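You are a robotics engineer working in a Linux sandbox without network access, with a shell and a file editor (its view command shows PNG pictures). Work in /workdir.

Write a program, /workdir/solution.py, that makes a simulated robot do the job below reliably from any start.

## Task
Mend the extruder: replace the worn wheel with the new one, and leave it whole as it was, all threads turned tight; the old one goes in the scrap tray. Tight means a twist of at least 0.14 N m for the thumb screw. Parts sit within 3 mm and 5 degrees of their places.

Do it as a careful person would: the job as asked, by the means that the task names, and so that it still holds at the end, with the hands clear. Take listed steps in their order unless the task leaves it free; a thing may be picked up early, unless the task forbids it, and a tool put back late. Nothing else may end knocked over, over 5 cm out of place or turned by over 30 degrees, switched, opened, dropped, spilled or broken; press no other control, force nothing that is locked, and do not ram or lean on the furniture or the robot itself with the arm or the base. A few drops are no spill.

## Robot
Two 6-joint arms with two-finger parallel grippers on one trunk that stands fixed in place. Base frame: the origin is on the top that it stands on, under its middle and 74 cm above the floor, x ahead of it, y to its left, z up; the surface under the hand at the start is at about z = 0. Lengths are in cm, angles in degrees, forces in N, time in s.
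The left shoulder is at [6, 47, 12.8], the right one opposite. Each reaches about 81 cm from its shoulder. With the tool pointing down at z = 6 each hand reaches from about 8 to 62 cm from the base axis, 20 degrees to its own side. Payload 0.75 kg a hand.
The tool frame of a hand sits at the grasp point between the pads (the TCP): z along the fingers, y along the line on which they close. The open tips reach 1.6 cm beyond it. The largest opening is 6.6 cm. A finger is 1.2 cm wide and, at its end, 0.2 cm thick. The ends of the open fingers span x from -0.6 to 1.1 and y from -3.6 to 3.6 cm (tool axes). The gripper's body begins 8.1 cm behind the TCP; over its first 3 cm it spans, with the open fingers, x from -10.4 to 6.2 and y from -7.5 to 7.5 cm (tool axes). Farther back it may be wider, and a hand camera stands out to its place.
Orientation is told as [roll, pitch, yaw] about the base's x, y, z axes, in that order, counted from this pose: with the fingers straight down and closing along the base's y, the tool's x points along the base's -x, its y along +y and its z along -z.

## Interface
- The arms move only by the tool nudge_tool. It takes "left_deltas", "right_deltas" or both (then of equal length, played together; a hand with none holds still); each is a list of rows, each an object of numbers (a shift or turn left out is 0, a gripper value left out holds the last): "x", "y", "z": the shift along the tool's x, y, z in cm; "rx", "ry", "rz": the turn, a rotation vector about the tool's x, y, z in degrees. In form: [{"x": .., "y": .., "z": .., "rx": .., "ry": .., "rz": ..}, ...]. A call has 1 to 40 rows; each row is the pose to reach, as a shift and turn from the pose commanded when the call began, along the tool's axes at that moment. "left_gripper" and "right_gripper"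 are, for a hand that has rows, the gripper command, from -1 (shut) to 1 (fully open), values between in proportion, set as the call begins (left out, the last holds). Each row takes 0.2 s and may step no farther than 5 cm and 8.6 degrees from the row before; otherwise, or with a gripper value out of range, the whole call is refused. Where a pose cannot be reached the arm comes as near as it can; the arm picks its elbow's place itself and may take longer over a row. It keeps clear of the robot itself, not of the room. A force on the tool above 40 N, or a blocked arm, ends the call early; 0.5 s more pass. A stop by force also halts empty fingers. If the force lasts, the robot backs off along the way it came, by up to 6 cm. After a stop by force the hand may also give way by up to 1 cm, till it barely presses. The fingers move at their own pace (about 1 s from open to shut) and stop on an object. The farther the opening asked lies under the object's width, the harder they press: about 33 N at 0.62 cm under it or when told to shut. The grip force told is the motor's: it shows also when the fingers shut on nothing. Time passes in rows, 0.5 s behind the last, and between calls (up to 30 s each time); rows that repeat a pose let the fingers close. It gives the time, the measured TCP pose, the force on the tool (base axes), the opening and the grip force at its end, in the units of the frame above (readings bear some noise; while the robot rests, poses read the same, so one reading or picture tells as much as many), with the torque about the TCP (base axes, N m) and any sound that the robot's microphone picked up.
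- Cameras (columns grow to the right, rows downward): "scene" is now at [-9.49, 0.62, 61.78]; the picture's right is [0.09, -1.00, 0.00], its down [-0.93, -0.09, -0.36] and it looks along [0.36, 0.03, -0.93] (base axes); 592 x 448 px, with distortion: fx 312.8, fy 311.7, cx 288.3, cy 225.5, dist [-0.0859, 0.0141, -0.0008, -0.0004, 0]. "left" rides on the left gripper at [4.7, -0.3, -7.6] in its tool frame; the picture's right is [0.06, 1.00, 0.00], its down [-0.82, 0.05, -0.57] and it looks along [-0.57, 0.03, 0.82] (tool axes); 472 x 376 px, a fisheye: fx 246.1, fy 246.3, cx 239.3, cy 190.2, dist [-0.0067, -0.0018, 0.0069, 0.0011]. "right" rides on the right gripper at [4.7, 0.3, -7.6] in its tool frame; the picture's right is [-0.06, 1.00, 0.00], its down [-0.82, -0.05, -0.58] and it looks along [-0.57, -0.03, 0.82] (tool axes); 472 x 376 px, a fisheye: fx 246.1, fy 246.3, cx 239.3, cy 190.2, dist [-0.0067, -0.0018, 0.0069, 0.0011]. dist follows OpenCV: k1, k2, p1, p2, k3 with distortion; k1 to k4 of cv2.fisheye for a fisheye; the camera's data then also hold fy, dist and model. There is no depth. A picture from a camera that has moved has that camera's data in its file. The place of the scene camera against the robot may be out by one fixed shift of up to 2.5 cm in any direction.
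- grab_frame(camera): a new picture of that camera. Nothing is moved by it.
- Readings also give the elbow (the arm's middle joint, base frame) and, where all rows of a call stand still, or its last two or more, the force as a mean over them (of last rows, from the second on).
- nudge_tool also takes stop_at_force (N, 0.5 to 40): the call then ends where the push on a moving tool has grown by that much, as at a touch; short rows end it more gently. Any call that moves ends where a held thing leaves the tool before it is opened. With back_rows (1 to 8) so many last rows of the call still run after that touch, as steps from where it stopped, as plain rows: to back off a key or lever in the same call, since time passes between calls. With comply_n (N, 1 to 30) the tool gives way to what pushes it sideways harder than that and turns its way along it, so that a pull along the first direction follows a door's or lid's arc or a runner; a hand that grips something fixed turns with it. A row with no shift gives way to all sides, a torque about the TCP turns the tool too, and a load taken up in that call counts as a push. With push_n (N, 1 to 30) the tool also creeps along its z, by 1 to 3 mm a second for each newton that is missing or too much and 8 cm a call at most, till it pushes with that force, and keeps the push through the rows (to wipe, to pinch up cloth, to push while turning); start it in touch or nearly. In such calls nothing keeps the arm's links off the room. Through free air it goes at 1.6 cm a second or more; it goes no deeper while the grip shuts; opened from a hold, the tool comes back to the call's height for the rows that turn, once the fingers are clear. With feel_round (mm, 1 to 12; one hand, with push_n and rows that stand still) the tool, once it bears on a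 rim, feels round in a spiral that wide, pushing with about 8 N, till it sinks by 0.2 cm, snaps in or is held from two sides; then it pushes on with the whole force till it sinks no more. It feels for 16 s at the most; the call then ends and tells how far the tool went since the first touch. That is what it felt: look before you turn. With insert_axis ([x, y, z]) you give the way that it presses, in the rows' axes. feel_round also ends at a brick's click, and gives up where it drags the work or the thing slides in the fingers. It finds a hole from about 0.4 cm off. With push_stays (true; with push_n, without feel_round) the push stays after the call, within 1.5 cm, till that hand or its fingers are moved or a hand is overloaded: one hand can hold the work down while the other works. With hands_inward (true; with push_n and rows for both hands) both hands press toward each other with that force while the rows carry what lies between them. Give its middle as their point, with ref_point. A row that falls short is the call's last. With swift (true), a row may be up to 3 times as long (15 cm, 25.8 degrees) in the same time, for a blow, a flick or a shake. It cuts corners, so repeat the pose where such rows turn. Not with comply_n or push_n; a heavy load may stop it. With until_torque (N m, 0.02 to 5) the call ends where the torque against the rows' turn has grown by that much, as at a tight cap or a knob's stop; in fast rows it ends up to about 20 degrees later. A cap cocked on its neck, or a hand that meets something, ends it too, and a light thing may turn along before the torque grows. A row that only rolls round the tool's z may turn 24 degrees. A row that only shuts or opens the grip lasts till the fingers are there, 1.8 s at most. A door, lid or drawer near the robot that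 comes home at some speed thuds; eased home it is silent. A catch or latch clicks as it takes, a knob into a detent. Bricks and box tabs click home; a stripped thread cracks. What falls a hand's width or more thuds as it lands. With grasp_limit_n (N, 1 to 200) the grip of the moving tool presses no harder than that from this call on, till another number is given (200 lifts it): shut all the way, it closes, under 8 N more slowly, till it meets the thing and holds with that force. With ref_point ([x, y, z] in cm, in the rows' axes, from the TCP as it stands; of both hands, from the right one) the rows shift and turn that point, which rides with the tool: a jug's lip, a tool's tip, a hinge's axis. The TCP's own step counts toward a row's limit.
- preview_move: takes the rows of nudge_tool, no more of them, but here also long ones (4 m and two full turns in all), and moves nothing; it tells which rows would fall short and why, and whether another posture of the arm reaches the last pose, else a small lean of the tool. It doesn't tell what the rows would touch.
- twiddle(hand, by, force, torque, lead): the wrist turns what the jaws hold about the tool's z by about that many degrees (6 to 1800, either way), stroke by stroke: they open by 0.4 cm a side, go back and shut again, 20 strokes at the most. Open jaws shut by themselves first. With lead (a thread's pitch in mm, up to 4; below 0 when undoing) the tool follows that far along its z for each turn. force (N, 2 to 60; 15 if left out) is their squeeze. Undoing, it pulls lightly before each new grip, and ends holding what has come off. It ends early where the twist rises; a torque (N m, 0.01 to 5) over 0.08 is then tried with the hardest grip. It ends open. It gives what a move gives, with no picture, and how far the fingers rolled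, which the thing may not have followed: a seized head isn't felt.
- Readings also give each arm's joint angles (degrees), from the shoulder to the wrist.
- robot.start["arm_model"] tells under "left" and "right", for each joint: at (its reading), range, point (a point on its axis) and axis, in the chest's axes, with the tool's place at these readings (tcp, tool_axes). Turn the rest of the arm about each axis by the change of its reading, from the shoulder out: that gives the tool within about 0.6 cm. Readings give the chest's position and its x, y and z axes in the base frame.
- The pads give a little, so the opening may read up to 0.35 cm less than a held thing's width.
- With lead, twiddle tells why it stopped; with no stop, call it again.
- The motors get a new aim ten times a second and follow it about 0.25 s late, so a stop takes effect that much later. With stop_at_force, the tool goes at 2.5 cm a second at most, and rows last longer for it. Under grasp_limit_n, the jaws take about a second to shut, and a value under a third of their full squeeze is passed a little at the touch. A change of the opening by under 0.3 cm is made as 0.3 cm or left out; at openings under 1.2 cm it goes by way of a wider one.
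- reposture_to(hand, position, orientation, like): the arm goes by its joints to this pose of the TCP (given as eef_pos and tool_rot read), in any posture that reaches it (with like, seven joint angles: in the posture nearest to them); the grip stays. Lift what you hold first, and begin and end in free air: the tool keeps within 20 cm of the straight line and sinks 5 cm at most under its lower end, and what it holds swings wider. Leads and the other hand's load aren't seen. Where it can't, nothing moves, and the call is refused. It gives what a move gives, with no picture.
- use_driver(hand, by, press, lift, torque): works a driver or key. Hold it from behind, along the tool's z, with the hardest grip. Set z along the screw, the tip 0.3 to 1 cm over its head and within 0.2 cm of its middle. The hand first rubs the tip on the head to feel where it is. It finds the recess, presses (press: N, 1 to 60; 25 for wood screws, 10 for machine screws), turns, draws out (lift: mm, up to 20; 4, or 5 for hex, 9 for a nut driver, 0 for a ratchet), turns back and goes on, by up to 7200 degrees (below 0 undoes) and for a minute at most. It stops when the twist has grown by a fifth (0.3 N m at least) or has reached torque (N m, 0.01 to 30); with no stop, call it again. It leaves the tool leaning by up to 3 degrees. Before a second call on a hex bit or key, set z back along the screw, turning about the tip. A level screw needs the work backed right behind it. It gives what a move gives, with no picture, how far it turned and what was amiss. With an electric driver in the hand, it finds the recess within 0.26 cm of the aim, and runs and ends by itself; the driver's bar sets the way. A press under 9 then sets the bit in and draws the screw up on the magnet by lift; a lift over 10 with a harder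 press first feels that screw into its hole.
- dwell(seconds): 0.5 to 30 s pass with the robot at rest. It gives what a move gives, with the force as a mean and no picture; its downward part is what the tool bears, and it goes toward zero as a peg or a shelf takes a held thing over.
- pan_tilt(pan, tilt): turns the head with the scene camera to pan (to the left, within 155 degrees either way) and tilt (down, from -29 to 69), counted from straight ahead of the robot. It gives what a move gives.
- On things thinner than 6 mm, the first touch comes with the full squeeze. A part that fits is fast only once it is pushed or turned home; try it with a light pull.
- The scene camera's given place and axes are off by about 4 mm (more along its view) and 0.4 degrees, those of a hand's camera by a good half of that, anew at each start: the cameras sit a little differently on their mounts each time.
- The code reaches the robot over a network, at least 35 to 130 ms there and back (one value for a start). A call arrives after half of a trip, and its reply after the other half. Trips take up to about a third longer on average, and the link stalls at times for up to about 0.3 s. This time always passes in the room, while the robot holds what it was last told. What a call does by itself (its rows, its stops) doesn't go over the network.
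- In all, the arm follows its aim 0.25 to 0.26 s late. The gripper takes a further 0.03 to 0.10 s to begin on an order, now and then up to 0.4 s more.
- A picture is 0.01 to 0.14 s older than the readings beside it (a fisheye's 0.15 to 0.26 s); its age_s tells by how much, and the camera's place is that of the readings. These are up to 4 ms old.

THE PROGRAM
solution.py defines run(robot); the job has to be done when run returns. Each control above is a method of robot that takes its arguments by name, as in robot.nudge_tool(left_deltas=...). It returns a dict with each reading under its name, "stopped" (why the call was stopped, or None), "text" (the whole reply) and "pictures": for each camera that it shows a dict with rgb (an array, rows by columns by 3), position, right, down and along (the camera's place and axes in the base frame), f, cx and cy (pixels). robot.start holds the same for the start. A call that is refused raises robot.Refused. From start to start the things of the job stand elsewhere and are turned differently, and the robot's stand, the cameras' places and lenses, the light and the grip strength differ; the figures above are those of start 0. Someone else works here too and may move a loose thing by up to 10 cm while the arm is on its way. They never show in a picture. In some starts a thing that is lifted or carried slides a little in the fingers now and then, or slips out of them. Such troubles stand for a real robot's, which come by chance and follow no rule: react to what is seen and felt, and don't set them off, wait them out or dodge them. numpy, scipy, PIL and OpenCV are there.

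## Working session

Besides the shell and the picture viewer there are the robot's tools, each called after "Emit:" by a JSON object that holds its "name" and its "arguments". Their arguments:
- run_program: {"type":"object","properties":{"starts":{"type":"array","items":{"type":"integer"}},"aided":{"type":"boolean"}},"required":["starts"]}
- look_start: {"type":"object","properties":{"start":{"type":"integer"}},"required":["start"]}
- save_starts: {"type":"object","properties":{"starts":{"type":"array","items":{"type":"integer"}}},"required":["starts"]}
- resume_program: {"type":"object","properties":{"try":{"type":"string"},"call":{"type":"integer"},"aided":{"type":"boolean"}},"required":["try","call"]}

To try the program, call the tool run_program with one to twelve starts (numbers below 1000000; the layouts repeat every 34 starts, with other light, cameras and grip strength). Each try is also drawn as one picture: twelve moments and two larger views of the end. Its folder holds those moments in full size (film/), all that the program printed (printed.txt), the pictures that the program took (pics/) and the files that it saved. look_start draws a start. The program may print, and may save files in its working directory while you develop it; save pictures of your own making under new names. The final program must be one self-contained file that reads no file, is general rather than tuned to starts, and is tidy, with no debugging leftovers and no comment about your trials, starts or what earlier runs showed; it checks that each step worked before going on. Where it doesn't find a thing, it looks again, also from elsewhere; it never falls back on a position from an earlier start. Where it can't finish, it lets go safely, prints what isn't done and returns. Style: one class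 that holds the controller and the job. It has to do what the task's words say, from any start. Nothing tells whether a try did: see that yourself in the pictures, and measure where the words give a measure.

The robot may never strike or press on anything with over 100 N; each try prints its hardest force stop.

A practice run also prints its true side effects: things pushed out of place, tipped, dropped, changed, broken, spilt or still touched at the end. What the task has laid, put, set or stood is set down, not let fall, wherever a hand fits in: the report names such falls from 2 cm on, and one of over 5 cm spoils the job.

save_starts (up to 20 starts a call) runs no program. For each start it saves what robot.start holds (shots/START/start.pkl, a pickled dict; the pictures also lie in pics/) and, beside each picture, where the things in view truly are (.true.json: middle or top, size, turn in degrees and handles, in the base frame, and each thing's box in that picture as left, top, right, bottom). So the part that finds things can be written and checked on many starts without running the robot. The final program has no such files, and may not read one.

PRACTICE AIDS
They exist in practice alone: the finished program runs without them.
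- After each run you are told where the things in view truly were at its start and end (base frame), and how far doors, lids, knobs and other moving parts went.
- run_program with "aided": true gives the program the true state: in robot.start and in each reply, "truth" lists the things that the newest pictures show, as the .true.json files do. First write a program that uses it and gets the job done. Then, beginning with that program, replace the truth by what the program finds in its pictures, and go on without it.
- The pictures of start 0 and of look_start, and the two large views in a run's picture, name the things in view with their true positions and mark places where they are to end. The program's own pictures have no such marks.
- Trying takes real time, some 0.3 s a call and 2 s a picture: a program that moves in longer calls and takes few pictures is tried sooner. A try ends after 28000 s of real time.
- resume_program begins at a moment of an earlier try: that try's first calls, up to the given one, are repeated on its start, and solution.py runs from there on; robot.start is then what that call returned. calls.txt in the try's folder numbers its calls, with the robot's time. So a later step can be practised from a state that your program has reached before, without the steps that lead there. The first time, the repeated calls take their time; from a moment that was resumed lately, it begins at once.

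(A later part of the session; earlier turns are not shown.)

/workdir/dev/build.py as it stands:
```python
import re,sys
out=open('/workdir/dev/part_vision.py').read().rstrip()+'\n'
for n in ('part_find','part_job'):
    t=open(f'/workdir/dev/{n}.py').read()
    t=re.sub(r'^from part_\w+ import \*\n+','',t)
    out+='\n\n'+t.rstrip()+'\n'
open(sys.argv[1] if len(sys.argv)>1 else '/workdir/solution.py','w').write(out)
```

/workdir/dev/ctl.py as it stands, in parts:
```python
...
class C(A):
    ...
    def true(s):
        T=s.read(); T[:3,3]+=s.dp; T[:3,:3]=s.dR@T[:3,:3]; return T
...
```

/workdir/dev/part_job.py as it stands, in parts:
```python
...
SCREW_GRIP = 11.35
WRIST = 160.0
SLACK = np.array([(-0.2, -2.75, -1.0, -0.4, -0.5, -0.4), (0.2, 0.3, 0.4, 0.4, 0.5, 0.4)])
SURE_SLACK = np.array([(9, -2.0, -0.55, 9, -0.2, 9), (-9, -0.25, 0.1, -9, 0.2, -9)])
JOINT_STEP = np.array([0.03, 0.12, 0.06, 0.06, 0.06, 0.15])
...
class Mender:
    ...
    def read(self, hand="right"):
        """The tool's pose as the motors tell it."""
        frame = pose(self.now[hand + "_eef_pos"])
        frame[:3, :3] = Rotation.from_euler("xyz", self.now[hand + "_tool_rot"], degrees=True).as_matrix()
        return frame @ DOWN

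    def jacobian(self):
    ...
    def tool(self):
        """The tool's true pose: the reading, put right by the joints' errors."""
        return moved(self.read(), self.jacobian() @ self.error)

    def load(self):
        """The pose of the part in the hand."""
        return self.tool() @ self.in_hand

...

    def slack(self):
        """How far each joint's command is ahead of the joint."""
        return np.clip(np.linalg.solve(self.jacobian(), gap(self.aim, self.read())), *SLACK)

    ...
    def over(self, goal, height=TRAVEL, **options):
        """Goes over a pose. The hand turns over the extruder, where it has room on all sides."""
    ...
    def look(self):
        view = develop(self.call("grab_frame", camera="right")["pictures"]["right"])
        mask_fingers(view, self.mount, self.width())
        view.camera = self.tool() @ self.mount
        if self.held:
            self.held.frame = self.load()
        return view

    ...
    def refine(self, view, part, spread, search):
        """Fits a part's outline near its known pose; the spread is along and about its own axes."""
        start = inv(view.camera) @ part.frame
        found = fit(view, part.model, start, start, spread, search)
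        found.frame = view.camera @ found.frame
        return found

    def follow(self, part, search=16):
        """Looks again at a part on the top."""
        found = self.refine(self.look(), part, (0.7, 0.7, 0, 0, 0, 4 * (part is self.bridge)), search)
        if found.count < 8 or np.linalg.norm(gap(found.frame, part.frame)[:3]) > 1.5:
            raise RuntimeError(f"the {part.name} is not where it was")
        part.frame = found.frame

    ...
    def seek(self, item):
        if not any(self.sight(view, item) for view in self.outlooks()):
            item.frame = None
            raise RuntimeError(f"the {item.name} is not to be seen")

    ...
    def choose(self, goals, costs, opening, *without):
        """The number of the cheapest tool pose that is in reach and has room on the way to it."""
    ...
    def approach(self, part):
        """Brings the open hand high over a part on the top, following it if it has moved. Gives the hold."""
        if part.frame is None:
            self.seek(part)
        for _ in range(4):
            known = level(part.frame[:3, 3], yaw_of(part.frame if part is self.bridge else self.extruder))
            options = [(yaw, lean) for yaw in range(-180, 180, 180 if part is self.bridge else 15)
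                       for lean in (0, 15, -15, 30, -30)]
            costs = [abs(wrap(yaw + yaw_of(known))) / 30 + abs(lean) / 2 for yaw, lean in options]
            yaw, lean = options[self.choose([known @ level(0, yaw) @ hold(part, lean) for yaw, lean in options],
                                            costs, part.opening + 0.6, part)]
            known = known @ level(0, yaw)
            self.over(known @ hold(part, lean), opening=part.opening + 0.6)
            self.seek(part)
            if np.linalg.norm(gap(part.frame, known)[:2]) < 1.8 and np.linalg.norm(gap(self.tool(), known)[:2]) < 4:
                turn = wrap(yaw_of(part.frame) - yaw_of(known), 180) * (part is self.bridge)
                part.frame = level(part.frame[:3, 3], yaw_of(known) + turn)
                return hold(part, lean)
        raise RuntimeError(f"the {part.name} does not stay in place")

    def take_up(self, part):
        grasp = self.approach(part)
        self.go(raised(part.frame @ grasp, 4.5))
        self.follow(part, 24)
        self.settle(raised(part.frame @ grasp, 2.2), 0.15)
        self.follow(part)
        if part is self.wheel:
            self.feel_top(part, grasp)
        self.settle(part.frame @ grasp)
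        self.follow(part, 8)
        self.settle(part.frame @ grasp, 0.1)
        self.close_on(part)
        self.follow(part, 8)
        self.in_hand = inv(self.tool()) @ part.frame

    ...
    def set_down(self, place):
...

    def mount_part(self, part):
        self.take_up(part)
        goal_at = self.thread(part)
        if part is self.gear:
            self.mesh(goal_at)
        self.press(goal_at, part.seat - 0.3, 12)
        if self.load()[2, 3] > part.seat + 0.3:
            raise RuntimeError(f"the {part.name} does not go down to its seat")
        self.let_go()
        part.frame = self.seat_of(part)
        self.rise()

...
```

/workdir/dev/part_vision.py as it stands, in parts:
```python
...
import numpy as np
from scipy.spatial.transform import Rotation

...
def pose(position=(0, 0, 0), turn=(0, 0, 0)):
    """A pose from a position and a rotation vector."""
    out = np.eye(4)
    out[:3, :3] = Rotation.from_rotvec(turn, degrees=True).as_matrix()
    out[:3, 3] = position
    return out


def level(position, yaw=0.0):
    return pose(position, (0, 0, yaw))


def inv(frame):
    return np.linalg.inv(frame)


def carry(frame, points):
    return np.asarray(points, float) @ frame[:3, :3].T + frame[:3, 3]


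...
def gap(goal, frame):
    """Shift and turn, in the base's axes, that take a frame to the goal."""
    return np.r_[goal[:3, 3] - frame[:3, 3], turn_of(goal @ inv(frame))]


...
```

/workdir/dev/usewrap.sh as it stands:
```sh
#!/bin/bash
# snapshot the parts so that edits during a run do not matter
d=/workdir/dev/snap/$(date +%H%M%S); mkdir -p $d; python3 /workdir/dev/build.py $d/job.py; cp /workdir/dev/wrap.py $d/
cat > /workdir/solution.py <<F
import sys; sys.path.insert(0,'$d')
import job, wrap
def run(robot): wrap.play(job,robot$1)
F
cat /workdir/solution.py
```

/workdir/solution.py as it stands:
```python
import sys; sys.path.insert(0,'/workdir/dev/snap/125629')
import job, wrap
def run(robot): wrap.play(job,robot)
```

```bash
cd /workdir; grep -v -e stroke -e "  step" runs/027_start2/printed.txt | cut -c1-200 | head -90
```

```text
   0     0 ===== find the extruder
   8     8 mount [ 4.85  0.3  -7.73] [(array([ 4.84,  0.3 , -7.72]), np.float64(1.0)), (array([ 4.85,  0.3 , -7.73]), np.float64(1.0)), (array([ 4.85,  0.3 , -7.74]), np.float64(0.98))]
  13    16 extruder [12.66 -6.63  0.  ] 0.21906120054048678 err [-0.35 -0.19  0.17 -4.61  1.02  0.37] shift [ 0.45 -2.24 -1.  ] spot 0.31 fit 0.95 320
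  13    16 ===== look over the top
  18    24 sight tray 0.84 [ 0.02 20.23  0.  ]
  18    24 sight screw block 0.52 [  5.67 -17.99   0.  ] TRUE [  6. -18.   0.] -90.0 0
  18    24 sight new wheel 0.55 [ -6.9  -10.74   0.  ] TRUE [ -6.8 -11.    0. ] -164.0 0
  19    29 ===== undo the first screw
  21    30 orient [ 0.03 -4.49 14.26] err [-0.58  0.56 -0.8  -4.73  1.65 -0.13] fit 0.96 313
  25    33 orient [ 0.03 -4.7  12.02] err [-0.61  0.43 -0.58 -4.55  1.74 -0.34] fit 0.96 290
  61   104 ===== undo the second screw
  65   111 orient [-0.22  4.44 15.  ] err [-0.15  0.1  -0.09 -4.63  1.25  0.44] fit 0.97 217
  68   113 orient [-0.09  4.55 11.89] err [-0.11  0.2  -0.35 -4.6   1.38  0.3 ] fit 0.98 196
 100   180 ===== take off the bridge
 104   188 orient [ 0.19 -0.07 13.87] err [-0.37  0.04 -0.03 -4.6   1.07  0.13] fit 0.97 291
 106   189 orient [ 0.    0.28 12.36] err [-0.35  0.15 -0.37 -4.55  1.53  0.06] fit 0.96 267
 113   196 close bridge 2.26 32.5 moved [0.02 0.05 0.01] F [-0.01 -2.38  1.12]
 116   198 choose [24.03 -5.68  1.77] yaw 90 axis [-0.  0. -1.] cost 5.7 clear 2.2
 124   207 press -> False
 125   208 let go bridge [11.35  0.62  0.04]
 126   210 ===== take off the gear
 129   213 orient [ 0.32  1.04 13.97] err [-0.3   0.29 -0.43 -4.68  1.55  0.18] fit 0.96 256
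 131   214 orient [ 0.07  0.36 11.7 ] err [-0.27  0.23 -0.35 -4.73  1.34  0.26] fit 0.96 226
 135   219 close gear 1.68 32.9 moved [ 0.02 -0.04  0.  ] F [-0.24 -1.05  3.51]
 140   223 choose [  8.01 -23.76   2.3 ] yaw 90 axis [-0. -0. -1.] cost 9.0 clear 1.5
 148   233 press -> False
 149   234 let go gear [ -4.84 -17.29  -0.01]
 150   236 ===== put the worn wheel in the tray
 152   238 orient [-0.08 -0.   14.73] err [-0.31  0.02 -0.09 -4.7   1.27  0.28] fit 0.95 230
 154   239 orient [-0.04  0.47 12.31] err [-0.3   0.11 -0.37 -4.62  1.57  0.14] fit 0.94 220
 162   247 close worn wheel 1.34 33.0 moved [0.01 0.   0.06] F [ 0.59  4.49 -0.39]
 170   254 sight tray 0.25 [ 0.42 20.63  0.  ] TRUE [ 0.   20.    0.05] -90.0 0
 172   256 sight tray 0.23 [ 0.02 20.43  0.  ] TRUE [ 0.   20.    0.05] -90.0 0
 175   261 sight tray 0.68 [-0.38 20.43  0.  ] TRUE [ 0.   20.    0.05] -90.0 0
 203   261 choose [12.2  13.59  2.61] yaw 90 axis [ 0.    0.26 -0.97] cost 3.8 clear 5.5
 207   270 sight tray 0.59 [ 1.02 21.03  0.  ] TRUE [ 0.   20.    0.05] -90.0 0
 235   270 choose [13.6  14.19  2.61] yaw 90 axis [ 0.    0.26 -0.97] cost 3.8 clear 6.4
 237   273 sight tray 0.48 [ 1.02 21.83  0.  ] TRUE [ 0.   20.    0.05] -90.0 0
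 241   279 sight tray 0.22 [ 0.03 23.03  0.  ] TRUE [ 0.   20.    0.05] -90.0 0
 244   283 sight tray 0.69 [-0.38 20.43  0.  ] TRUE [ 0.   20.    0.05] -90.0 0
 272   283 choose [12.2  13.59  2.61] yaw 90 axis [ 0.    0.26 -0.97] cost 3.8 clear 5.5
 276   293 sight tray 0.64 [ 1.22 21.02  0.  ] TRUE [ 0.   20.    0.05] -90.0 0
 304   293 choose [13.8  14.19  2.61] yaw 90 axis [ 0.    0.26 -0.97] cost 3.8 clear 6.4
 306   296 sight tray 0.46 [ 1.03 22.03  0.  ] TRUE [ 0.   20.    0.05] -90.0 0
 310   302 sight tray 0.22 [ 0.03 23.03  0.  ] TRUE [ 0.   20.    0.05] -90.0 0
 313   307 sight tray 0.71 [-0.38 20.43  0.  ] TRUE [ 0.   20.    0.05] -90.0 0
put the worn wheel in the tray: the tray does not stay in place
 314   307 choose [20.    4.36  2.19] yaw 90 axis [ 0.  0. -1.] cost 6.5 clear 2.1
 323   321 press -> False
 324   322 let go worn wheel [ 7.46 10.69  0.03]
 327   324 choose [20.08  4.39  2.23] yaw 90 axis [ 0.  0. -1.] cost 0.0 clear 2.1
 329   326 sight worn wheel 0.97 [ 7.38 10.8   0.  ] TRUE [ 7.  10.9  0. ] -90.0 0
 331   327 refine worn wheel [ 7.43 10.8   0.03] -0.0 0.65 13 in hand [-0.17 -0.27  5.69] was [-0.17 -0.22  5.69] TRUE [ 7.  10.9  0. ] -90.0 0
 334   329 refine worn wheel [ 7.49 10.83  0.03] -0.0 0.50 10 in hand [ 0.28 -0.08  4.54] was [ 0.31 -0.03  4.54] TRUE [ 7.  10.9  0. ] -90.0 0
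 336   331 refine worn wheel [ 7.5  10.71  0.03] -0.0 0.45 9 in hand [ 0.45 -0.05  2.33] was [ 0.34 -0.04  2.33] TRUE [ 7.  10.9  0. ] -90.0 0
 340   335 close worn wheel 1.34 32.9 moved [ 0.03  0.07 -0.04] F [-0.14 -1.3   1.59]
 341   335 refine worn wheel [ 7.54 10.67  0.03] -0.0 0.55 6 in hand [ 0.4  -0.    2.32] was [0.35 0.04 2.32] TRUE [ 7.1 11.   0. ] -90.0 1
put the worn wheel in the tray: the worn wheel is not where it was
 343   337 choose [20.03  4.35  2.32] yaw 90 axis [ 0.  0. -1.] cost 6.5 clear 2.1
 350   345 press -> False
 351   346 let go worn wheel [ 7.36 10.62  0.03]
 353   347 choose [19.98  4.32  2.23] yaw 90 axis [ 0.  0. -1.] cost 0.0 clear 2.1
 355   349 sight worn wheel 0.97 [ 7.38 10.6   0.  ] TRUE [ 7.  10.8  0. ] -90.0 0
 357   350 refine worn wheel [ 7.41 10.68  0.03] -0.0 0.75 15 in hand [ 0.3  -0.26  6.91] was [ 0.38 -0.23  6.91] TRUE [ 7.  10.8  0. ] -90.0 0
 359   352 refine worn wheel [ 7.42 10.67  0.03] -0.0 0.55 11 in hand [ 0.19 -0.14  4.21] was [ 0.18 -0.13  4.21] TRUE [ 7.  10.8  0. ] -90.0 0
 364   356 refine worn wheel [ 7.43 10.69  0.03] -0.0 0.45 9 in hand [0.25 0.03 2.27] was [0.28 0.04 2.27] TRUE [ 7.  10.8  0. ] -90.0 0
 365   357 close worn wheel 1.34 33.2 moved [-0.03  0.02  0.  ] F [-0.75 -3.68  1.97]
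 366   357 refine worn wheel [ 7.43 10.68  0.03] -0.0 0.50 6 in hand [0.28 0.01 2.28] was [0.27 0.   2.28] TRUE [ 7.  10.8  0. ] -90.0 1
put the worn wheel in the tray: the worn wheel is not where it was
 368   359 choose [20.    4.28  2.27] yaw 90 axis [ 0. -0. -1.] cost 6.5 clear 2.2
 376   368 press -> False
 377   369 let go worn wheel [ 7.43 10.61  0.04]
 379   371 choose [20.04  4.3   2.24] yaw 90 axis [ 0.  0. -1.] cost 0.0 clear 2.1
 381   372 sight worn wheel 0.98 [ 7.38 10.6   0.  ] TRUE [ 7.  10.7  0. ] -90.0 0
 383   374 refine worn wheel [ 7.42 10.56  0.04] -0.0 0.65 13 in hand [ 0.06 -0.13  6.74] was [ 0.03 -0.09  6.74] TRUE [ 7.  10.7  0. ] -90.0 0
 385   375 refine worn wheel [ 7.44 10.57  0.04] 0.0 0.55 11 in hand [ 0.41 -0.17  4.68] was [ 0.41 -0.15  4.68] TRUE [ 7.  10.7  0. ] -90.0 0
 391   380 refine worn wheel [ 7.49 10.6   0.04] 0.0 0.45 9 in hand [ 0.22 -0.06  2.01] was [ 0.25 -0.01  2.01] TRUE [ 7.  10.7  0. ] -90.0 0
 392   382 close worn wheel 1.34 32.9 moved [0.02 0.   0.04] F [ 2.01  6.88 -0.32]
 393   382 refine worn wheel [ 7.46 10.62  0.04] 0.0 0.64 7 in hand [ 0.2  -0.01  2.05] was [ 0.22 -0.04  2.05] TRUE [ 7.  10.7  0. ] -90.0 0
put the worn wheel in the tray: the worn wheel is not where it was
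 393   382 ===== let go
 395   383 choose [19.96  4.23  2.05] yaw 90 axis [-0. -0. -1.] cost 6.5 clear 2.3
 404   393 press -> False
 405   394 let go worn wheel [ 7.39 10.79 -0.  ]
 406   396 ===== take the hand away
 407   397 TEXT ['right hand out of reach, approached as far as the arm can: row 3 (row 3: the arm is stretched; short by 0.5 cm and 0.0 degrees)']
Not done: put the worn wheel in the tray, fit the new wheel, fit the gear, fit the bridge, tighten the first screw, tighten the second screw
```

```bash
cd /workdir; grep -v -e stroke runs/027_start3/printed.txt | cut -c1-200 | head -62
```

```text
   0     0 ===== find the extruder
   8    10 mount [ 4.68  0.29 -7.8 ] [(array([ 4.66,  0.29, -7.78]), np.float64(1.0)), (array([ 4.68,  0.3 , -7.79]), np.float64(1.0)), (array([ 4.7 ,  0.28, -7.83]), np.float64(1.0))]
  13    17 extruder [11.31 -5.48  0.  ] -0.3114733301764507 err [-0.24 -0.14 -0.03  2.49  0.26  0.21] shift [-1.98  0.97 -0.  ] spot 0.37 fit 0.95 356
  13    17 ===== look over the top
  18    26 sight tray 0.83 [-0.02 20.28  0.  ]
  18    26 sight screw block 0.56 [  5.99 -18.09   0.  ] TRUE [  6. -18.   0.] -90.0 0
  18    26 sight new wheel 0.36 [ -0.45 -10.53   0.  ] TRUE [  0.  -10.5   0. ] -86.0 0
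  19    31 ===== undo the first screw
  21    32 orient [-0.1  -4.44 14.29] err [-0.18  0.21 -0.54  2.53  0.63  0.12] fit 0.97 317
  24    34 orient [ 0.12 -4.57 12.02] err [-0.11  0.4  -0.76  2.42  0.95  0.18] fit 0.99 297
  56   103 ===== undo the second screw
  60   110 orient [ 0.41  4.26 14.94] err [-0.33  0.42 -0.83  2.46  0.83  0.1 ] fit 0.99 224
  63   113 orient [-0.1   4.65 11.76] err [-0.33  0.46 -1.03  2.44  0.99  0.01] fit 0.99 184
  93   180 ===== take off the bridge
  97   187 orient [-0.18 -0.06 13.95] err [-0.22  0.09 -0.43  2.39  0.54  0.22] fit 0.97 304
  99   188 orient [-0.03  0.43 12.47] err [-0.23  0.09 -0.39  2.4   0.5   0.17] fit 0.99 267
 102   192 close bridge 2.26 32.9 moved [ 0.01  0.01 -0.03] F [-0.63  0.3   6.59]
 103   193   step [ 0.01 -0.09  9.2 ] miss [-0.01  0.08  0.3 ] F [ 0.4  1.  -3.6]
 104   194   step [0.02 0.02 9.97] miss [-0.03 -0.02  0.03] F [ 0.   0.4 -4.4]
 105   194 choose [  1.99 -15.75   1.62] yaw 90 axis [ 0. -0. -1.] cost 7.0 clear 2.2
 107   198 TEXT ['heard: thud', 'stopped in row 6 (right hand): the held thing left the tool; the commanded pose is now the measured one']
take off the bridge: stopped in row 6 (right hand): the held thing left the tool; the commanded pose is now the measured one
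 107   198 ===== take off the gear
 109   200 orient [-0.13  0.34 15.62] err [-0.2   0.12 -0.46  2.33  0.57  0.25] fit 0.98 257
 111   201 orient [-0.1   0.43 12.81] err [-0.17  0.22 -0.61  2.29  0.67  0.27] fit 0.99 236
 114   205 close gear 1.68 33.1 moved [-0.01  0.01 -0.03] F [-0.42  0.33  5.97]
 115   206   step [0.   0.02 7.89] miss [-0.   -0.02 -0.09] F [-1.3 -0.5 -2.3]
 116   208   step [-0.01  0.03  8.69] miss [ 0.01 -0.03  0.01] F [-0.6 -0.8 -3.7]
 117   208   step [0.01 0.19 9.71] miss [-0.01 -0.18 -0.22] F [ 0.3 -0.6 -3.2]
 118   210   step [ 0.03  0.2  10.64] miss [-0.03 -0.19 -0.13] F [-0.1  0.7 -3. ]
 119   210 choose [ 22.04 -11.66   2.38] yaw 89 axis [-0.  0. -1.] cost 6.3 clear 2.1
 124   217   step [10.76 -6.51  0.55] miss [-0.03  0.04  0.07] F [2.  0.9 2.6]
 125   218   step [10.76 -6.5   0.26] miss [-0.02  0.03 -0.01] F [-0.1 -0.3  1.4]
 126   219   step [10.78 -6.44  0.02] miss [-0.05 -0.03 -0.06] F [-0.4 -0.4  6.6]
 127   220   step [10.78 -6.43  0.01] miss [-0.05 -0.04 -0.29] F [ 0.1 -2.5 16.5]
 127   220 press -> False
 128   222 let go gear [10.78 -6.43  0.01]
 129   223 ===== put the worn wheel in the tray
 131   225 orient [-0.01 -0.11 15.16] err [-0.19  0.08 -0.43  2.4   0.52  0.21] fit 0.98 236
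 133   227 orient [ 0.04  0.41 12.52] err [-0.21  0.23 -0.63  2.36  0.72  0.23] fit 0.99 231
 138   233 close worn wheel 1.33 33.2 moved [-0.    0.03  0.03] F [-0.71 -3.22  0.  ]
 139   234   step [0.   0.02 6.14] miss [-0.   -0.03  0.06] F [-1.4 -0.4 -3.1]
 140   235   step [0.02 0.   6.89] miss [-0.02 -0.02  0.06] F [-0.8 -1.4 -3.8]
 141   236   step [0.02 0.02 7.85] miss [-0.02 -0.03 -0.16] F [-1.  -0.4 -3.4]
 142   237   step [-0.   -0.    8.72] miss [ 0.   -0.01 -0.07] F [-0.9 -1.2 -2.9]
 143   238   step [0.04 0.17 9.81] miss [-0.04 -0.17 -0.29] F [ 0.5 -0.1 -2.7]
 144   239   step [ 0.01  0.17 10.97] miss [-0.01 -0.16 -0.36] F [-0.4  0.6 -3.3]
 146   240 sight tray 0.23 [ 0.36 23.88  0.  ] TRUE [ 0.   20.    0.05] -90.0 0
 148   242 sight tray 0.24 [ 0.17 22.88  0.  ] TRUE [ 0.   20.    0.05] -90.0 0
 151   247 sight tray 0.78 [-0.02 20.08  0.  ] TRUE [ 0.   20.    0.05] -90.0 0
 176   247 choose [11.41 14.35  2.66] yaw 90 axis [ 0.    0.26 -0.97] cost 3.8 clear 4.2
 180   258 sight tray 0.70 [-0.42 20.87  0.  ] TRUE [ 0.   20.    0.05] -90.0 0
 208   258 choose [11.01 12.55  2.66] yaw 90 axis [ 0.    0.26 -0.97] cost 5.0 clear 3.9
put the worn wheel in the tray: the arm fell short
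 211   264 choose [  4.02 -15.65   2.25] yaw 90 axis [ 0. -0. -1.] cost 6.4 clear 2.1
 215   272   step [ -7.21 -10.41   0.91] miss [-0.04 -0.13 -0.25] F [-0.1 -2.7 17.7]
 215   272 press -> False
 216   274 let go worn wheel [ -7.21 -10.41   0.91]
 218   276 choose [  4.04 -15.55   3.11] yaw 90 axis [ 0.  0. -1.] cost 0.0 clear 2.0
 220   277 sight worn wheel 0.40 [23.1 -0.6  0. ] TRUE [ -7.7 -11.7  -0.1] -19.0 90
 221   277 choose [34.4 -5.9  2.2] yaw 90 axis [ 0.  0. -1.] cost 0.0 clear 0.0
 223   280 sight worn wheel 0.33 [0.64 9.68 0.  ]
```

View /workdir/runs/027_start3/film.png

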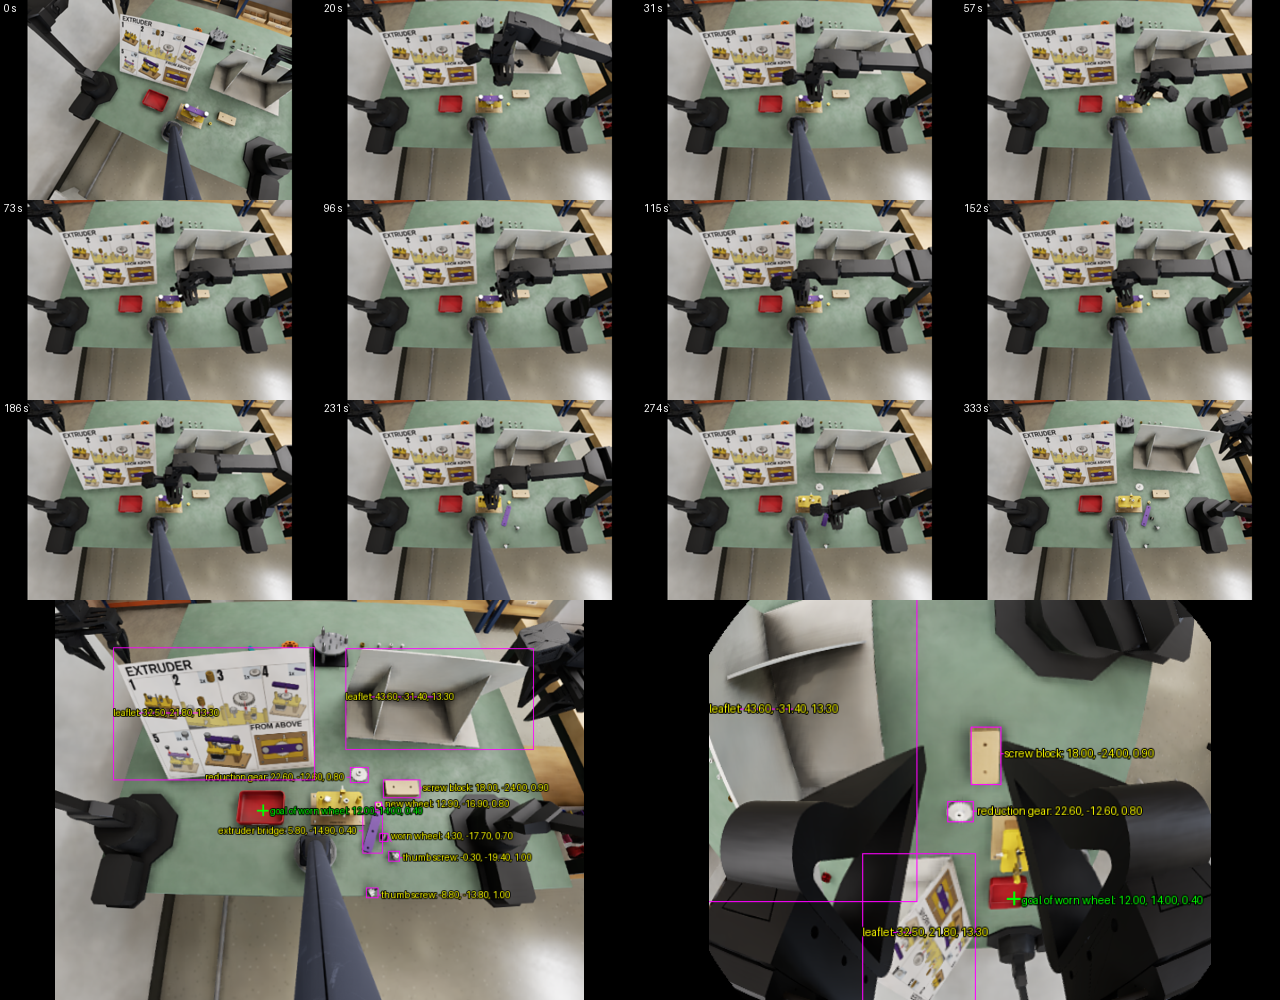

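```bash
cd /workdir; cat > dev/showlog.py <<'E'
import pickle,sys,numpy as np
np.set_printoptions(precision=2,suppress=True,linewidth=200)
L=pickle.load(open('/workdir/runs/%s/log.pkl'%sys.argv[1],'rb'))
for i in range(int(sys.argv[2]),min(len(L),int(sys.argv[3]))):
    l=L[i];o=l['out']
    if 'right_eef_pos' not in o: print(i+1,l['name']); continue
    a=l.get('args',{})
    print(i+1,l['name'],len(a.get('right_deltas',[])),'t',o['t'],o['right_eef_pos'],o['right_tool_rot'],'w',o['right_gripper_width'],o['right_grasp_force'],'F',o['right_contact_force'],'q',o['right_joint angles'],o['stopped'] or '')
E
python3 dev/showlog.py 027_start3 100 109; python3 dev/showlog.py 027_start3 176 181;  python3 dev/showlog.py 027_start3 207 212; ls runs/027_start3/pics | grep png | tr '\n' ' '
```

```text
101 nudge_tool 2 t 190.7 [11.89, -5.32, 10.26] [-2.4, 0.2, 90.8] w 3.83 0.0 F [-0.6, 0.7, 1.0] q [83.1, 15.4, 0.0, 93.9, -2.5, 70.6, -6.9] 
102 nudge_tool 2 t 192.1 [11.9, -5.31, 10.23] [-2.4, 0.1, 90.8] w 2.26 32.9 F [-1.2, -0.5, 8.6] q [83.1, 15.4, 0.0, 93.9, -2.5, 70.5, -6.9] 
103 nudge_tool 3 t 193.3 [11.92, -5.39, 10.73] [-2.1, 0.4, 90.9] w 2.26 32.9 F [0.4, 1.0, -3.6] q [83.0, 15.2, 0.0, 93.3, -2.3, 71.6, -7.2] 
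104 nudge_tool 2 t 194.4 [11.94, -5.29, 11.5] [-2.2, 0.2, 90.8] w 2.26 32.9 F [0.0, 0.4, -4.4] q [83.0, 14.8, 0.0, 92.3, -2.4, 72.8, -7.2] 
105 preview
106 nudge_tool 2 t 195.8 [11.93, -5.54, 13.61] [-2.0, 2.5, 90.6] w 2.26 33.3 F [0.2, -1.2, -3.0] q [83.0, 14.8, 0.0, 88.3, -2.4, 79.2, -7.2] 
107 nudge_tool 6 t 198.0 [2.67, -15.54, 14.5] [-2.6, 1.9, 90.4] w 0.0 23.4 F [0.0, -2.0, -0.6] q [97.6, -4.3, 0.0, 111.2, -2.5, 75.3, 7.7] stopped in row 6 (right hand): the held thing left the tool; the commanded pose is now the measured one
108 nudge_tool 6 t 199.8 [11.83, -5.21, 15.5] [-2.3, -0.9, 91.1] w 3.19 0.0 F [-0.4, -4.5, -1.0] q [83.1, 12.4, 0.0, 87.9, -2.2, 78.6, -7.6] 
109 grab_frame
177 nudge_tool 4 t 252.6 [11.93, -5.62, 15.48] [1.9, 2.2, -179.4] w 1.33 33.8 F [-0.4, 0.8, 1.5] q [83.0, 13.4, 0.0, 86.5, -2.5, 81.7, -97.2] 
178 nudge_tool 13 t 255.8 [11.92, -5.54, 14.03] [-2.4, -12.9, 92.0] w 1.33 33.5 F [0.8, 5.7, 0.2] q [81.9, 5.2, 0.0, 101.7, -0.1, 60.1, -9.8] 
179 nudge_tool 8 t 258.2 [12.34, 14.32, 14.72] [-2.5, -14.2, 91.8] w 1.33 33.3 F [-0.5, -2.9, 0.4] q [84.3, 56.8, 0.0, 14.1, -0.6, 94.8, -7.4] 
180 grab_frame
181 preview
208 preview
209 nudge_tool 2 t 263.5 [11.78, 12.44, 10.42] [-2.0, -10.0, 90.7] w 1.33 33.0 F [1.4, 10.6, 0.2] q [84.8, 47.9, 0.0, 39.0, -1.0, 82.9, -5.7] 
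210 nudge_tool 2 t 264.5 [11.77, 12.23, 14.8] [-2.0, -9.5, 90.5] w 1.33 33.8 F [-0.5, -8.6, -2.7] q [84.8, 51.2, 0.0, 24.3, -1.1, 94.9, -5.8] 
211 preview
212 nudge_tool 11 t 267.7 [4.64, -15.31, 15.0] [-2.5, 0.5, 90.1] w 1.33 33.3 F [0.5, 5.0, -0.1] q [94.0, -5.3, 0.0, 111.4, -2.5, 74.7, 4.5] 
000_left.png 000_right.png 000_scene.png 005_right.png 007_right.png 009_right.png 013_scene.png 015_right.png 022_scene.png 026_right.png 029_right.png 078_right.png 081_right.png 123_right.png 125_right.png 136_right.png 138_right.png 160_right.png 162_right.png 176_right.png 178_right.png 182_right.png 211_right.png 253_right.png 256_right.png 262_right.png 267_right.png 273_right.png 276_right.png 278_right.png 281_right.png 
```

```bash
cd /workdir/dev && python3 - <<'E'
s=open('part_job.py').read()
def rep(a,b,n=1):
    global s
    assert s.count(a)==n,(a,s.count(a))
    s=s.replace(a,b)
rep("return np.clip(np.linalg.solve(self.jacobian(), gap(self.aim, self.read())), *SLACK)",
    "return lsq_linear(self.jacobian(), gap(self.aim, self.read()), SLACK).x")
i=s.index("        for _ in range(4):\n            known = self.tray.frame"); j=s.index("    def mount_part")
s=s[:i]+'''        for _ in range(4):
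            known = self.tray.frame
            options = [(carry(known, (x, y, 0.4)), yaw, lean) for x in (-1.2, 0, 1.2) for y in (-2.2, 0, 2.2)
                       for yaw in (0, -45, 45) for lean in (0, 15, 30, 45)]
            places = [level(at, yaw) @ pose(turn=(lean, 0, 0)) for at, yaw, lean in options]
            goals = [place @ inv(self.in_hand) for place in places]
            costs = [np.linalg.norm(at[:2] - known[:2, 3]) / 2 + abs(yaw) / 20 + lean / 4 + self.strain(goal)
                     for (at, yaw, lean), goal in zip(options, goals)]
            k = self.choose(goals, costs, 2.4, self.tray, self.worn)
            self.over(goals[k])
            found = self.refine(self.look(), self.tray, (1, 1, 0, 0, 0, 4), 24)
            if found.share > 0.4 and found.count > 40:
                self.set_down(found.frame @ inv(known) @ places[k])
                self.tray.frame = found.frame
                return
            self.seek(self.tray)
        raise RuntimeError("the tray does not stay in place")

'''+s[j:]
rep("    def slack(self):",'''    def strain(self, goal):
        """How far the wrist would lie beyond the arm's easy reach."""
        return max(np.linalg.norm(carry(goal, (0, 0, -WRIST_BACK))[:2] - self.shoulder) - EASY_REACH, 0) * 3

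    def slack(self):''')
rep("WRIST = 160.0\n","WRIST = 160.0\nWRIST_BACK, EASY_REACH = 20.0, 51.0\n")
rep("""        self.follow(part, 8)
        self.in_hand = inv(self.tool()) @ part.frame
""","""        self.in_hand = inv(self.tool()) @ self.refine(self.look(), part, (0.3, 0.3, 0, 0, 0, 2 * (part is self.bridge)), 8).frame
""")
open('part_job.py','w').write(s)
s=open('part_vision.py').read()
rep("from scipy.spatial","from scipy.optimize import lsq_linear\nfrom scipy.spatial")
open('part_vision.py','w').write(s)
E
python3 - <<'E'
import pickle,numpy as np
np.set_printoptions(precision=2,suppress=True,linewidth=200)
st=pickle.load(open('/workdir/shots/0/start.pkl','rb'))
a=st['arm_model']['right']
for k,v in a.items(): print(k,np.array(v))
import json,glob
for f in glob.glob('/workdir/shots/0/pics/*scene*.true.json'):
    for t in json.load(open(f))['things']: print(t)
E
```

```text
at [  9.    -2.29   0.    82.3   -0.18 100.56   9.26]
range [[-175.  175.]
 [-104.   70.]
 [   0.    0.]
 [   2.  178.]
 [-175.  175.]
 [-105.  126.]
 [-175.  175.]]
point [[  6.   -47.    -4.8 ]
 [  6.   -47.     0.  ]
 [  6.   -47.     0.  ]
 [ 10.69 -46.26  30.22]
 [ 30.15 -43.18  33.69]
 [ 39.87 -41.64  35.42]
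 [ 39.77 -41.68  24.95]]
axis [[ 0.    0.    1.  ]
 [-0.16  0.99  0.  ]
 [ 0.    0.    0.  ]
 [-0.16  0.99  0.  ]
 [ 0.97  0.15  0.17]
 [-0.16  0.99 -0.  ]
 [-0.01 -0.   -1.  ]]
slides [False False False False False False False]
tcp [ 39.69 -41.73  15.45]
tool_axes [[-1.    0.01  0.01]
 [ 0.01  1.   -0.  ]
 [-0.01 -0.   -1.  ]]
{'name': 'new wheel', 'centre': [11.5, -21.0, 0.8], 'size': [1.5, 1.4, 1.6], 'yaw': -167.0, 'tilt': 0, 'foot_top_z': [0.0, 1.6], 'box': [391, 237, 401, 247]}
{'name': 'reduction gear', 'centre': [12.0, -6.0, 7.8], 'size': [4.8, 4.8, 1.6], 'yaw': -90.0, 'tilt': 0, 'foot_top_z': [7.0, 8.6], 'box': [314, 209, 338, 235]}
{'name': 'extruder bridge', 'centre': [12.0, -6.0, 9.1], 'size': [11.2, 2.4, 0.8], 'yaw': -90.0, 'tilt': 0, 'foot_top_z': [8.7, 9.5], 'box': [295, 210, 359, 227]}
{'name': 'thumb screw', 'centre': [12.0, -1.4, 9.6], 'size': [2.0, 2.0, 2.6], 'yaw': -90.0, 'tilt': 0, 'foot_top_z': [8.3, 10.9], 'box': [296, 207, 307, 219]}
{'name': 'thumb screw', 'centre': [12.0, -10.6, 9.6], 'size': [2.0, 2.0, 2.6], 'yaw': -90.0, 'tilt': 0, 'foot_top_z': [8.3, 10.9], 'box': [348, 212, 361, 224]}
{'name': 'scrap', 'top': [12.0, 14.0, 0.4], 'size': [11.4, 8.4], 'yaw': -90.0}
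{'name': 'leaflet', 'centre': [42.1, -32.0, 13.3], 'size': [42.0, 19.3, 26.5], 'yaw': 90.0, 'tilt': 0, 'foot_top_z': [0.0, 26.5], 'box': [347, 35, 603, 172]}
{'name': 'leaflet', 'centre': [33.6, 23.3, 13.3], 'size': [42.0, 19.3, 26.5], 'yaw': -95.0, 'tilt': 0, 'foot_top_z': [0.0, 26.5], 'box': [52, -3, 297, 188]}
{'name': 'scrap tray', 'centre': [12.0, 14.0, 1.3], 'size': [12.0, 9.0, 2.5], 'yaw': -90.0, 'tilt': 0, 'foot_top_z': [0.0, 2.5], 'box': [190, 199, 256, 249]}
{'name': 'screw block', 'centre': [18.0, -24.0, 0.9], 'size': [9.2, 4.4, 1.8], 'yaw': -90.0, 'tilt': 0, 'foot_top_z': [0.0, 1.8], 'box': [387, 201, 433, 227]}
{'name': 'thumb nut', 'centre': [64.0, -34.5, 0.7], 'size': [2.0, 2.0, 1.4], 'yaw': 90.0, 'tilt': 0, 'foot_top_z': [0.0, 1.4]}
{'name': 'thumb nut', 'centre': [64.0, -29.5, 0.7], 'size': [2.0, 2.0, 1.4], 'yaw': 90.0, 'tilt': 0, 'foot_top_z': [0.0, 1.4]}
{'name': 'thumb nut', 'centre': [64.0, -24.5, 0.7], 'size': [2.0, 2.0, 1.4], 'yaw': 90.0, 'tilt': 0, 'foot_top_z': [0.0, 1.4]}
{'name': 'ring roller', 'centre': [69.5, -34.0, 0.7], 'size': [1.2, 1.1, 1.4], 'yaw': 90.0, 'tilt': 0, 'foot_top_z': [0.0, 1.4]}
{'name': 'ring roller', 'centre': [69.5, -29.5, 0.7], 'size': [1.2, 1.1, 1.4], 'yaw': 90.0, 'tilt': 0, 'foot_top_z': [0.0, 1.4]}
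{'name': 'ring roller', 'centre': [69.5, -25.0, 0.7], 'size': [1.2, 1.1, 1.4], 'yaw': 90.0, 'tilt': 0, 'foot_top_z': [0.0, 1.4]}
```

```bash
cd /workdir/dev && python3 -c "import part_job" && ./usewrap.sh
```

```text
import sys; sys.path.insert(0,'/workdir/dev/snap/132100')
import job, wrap
def run(robot): wrap.play(job,robot)
```

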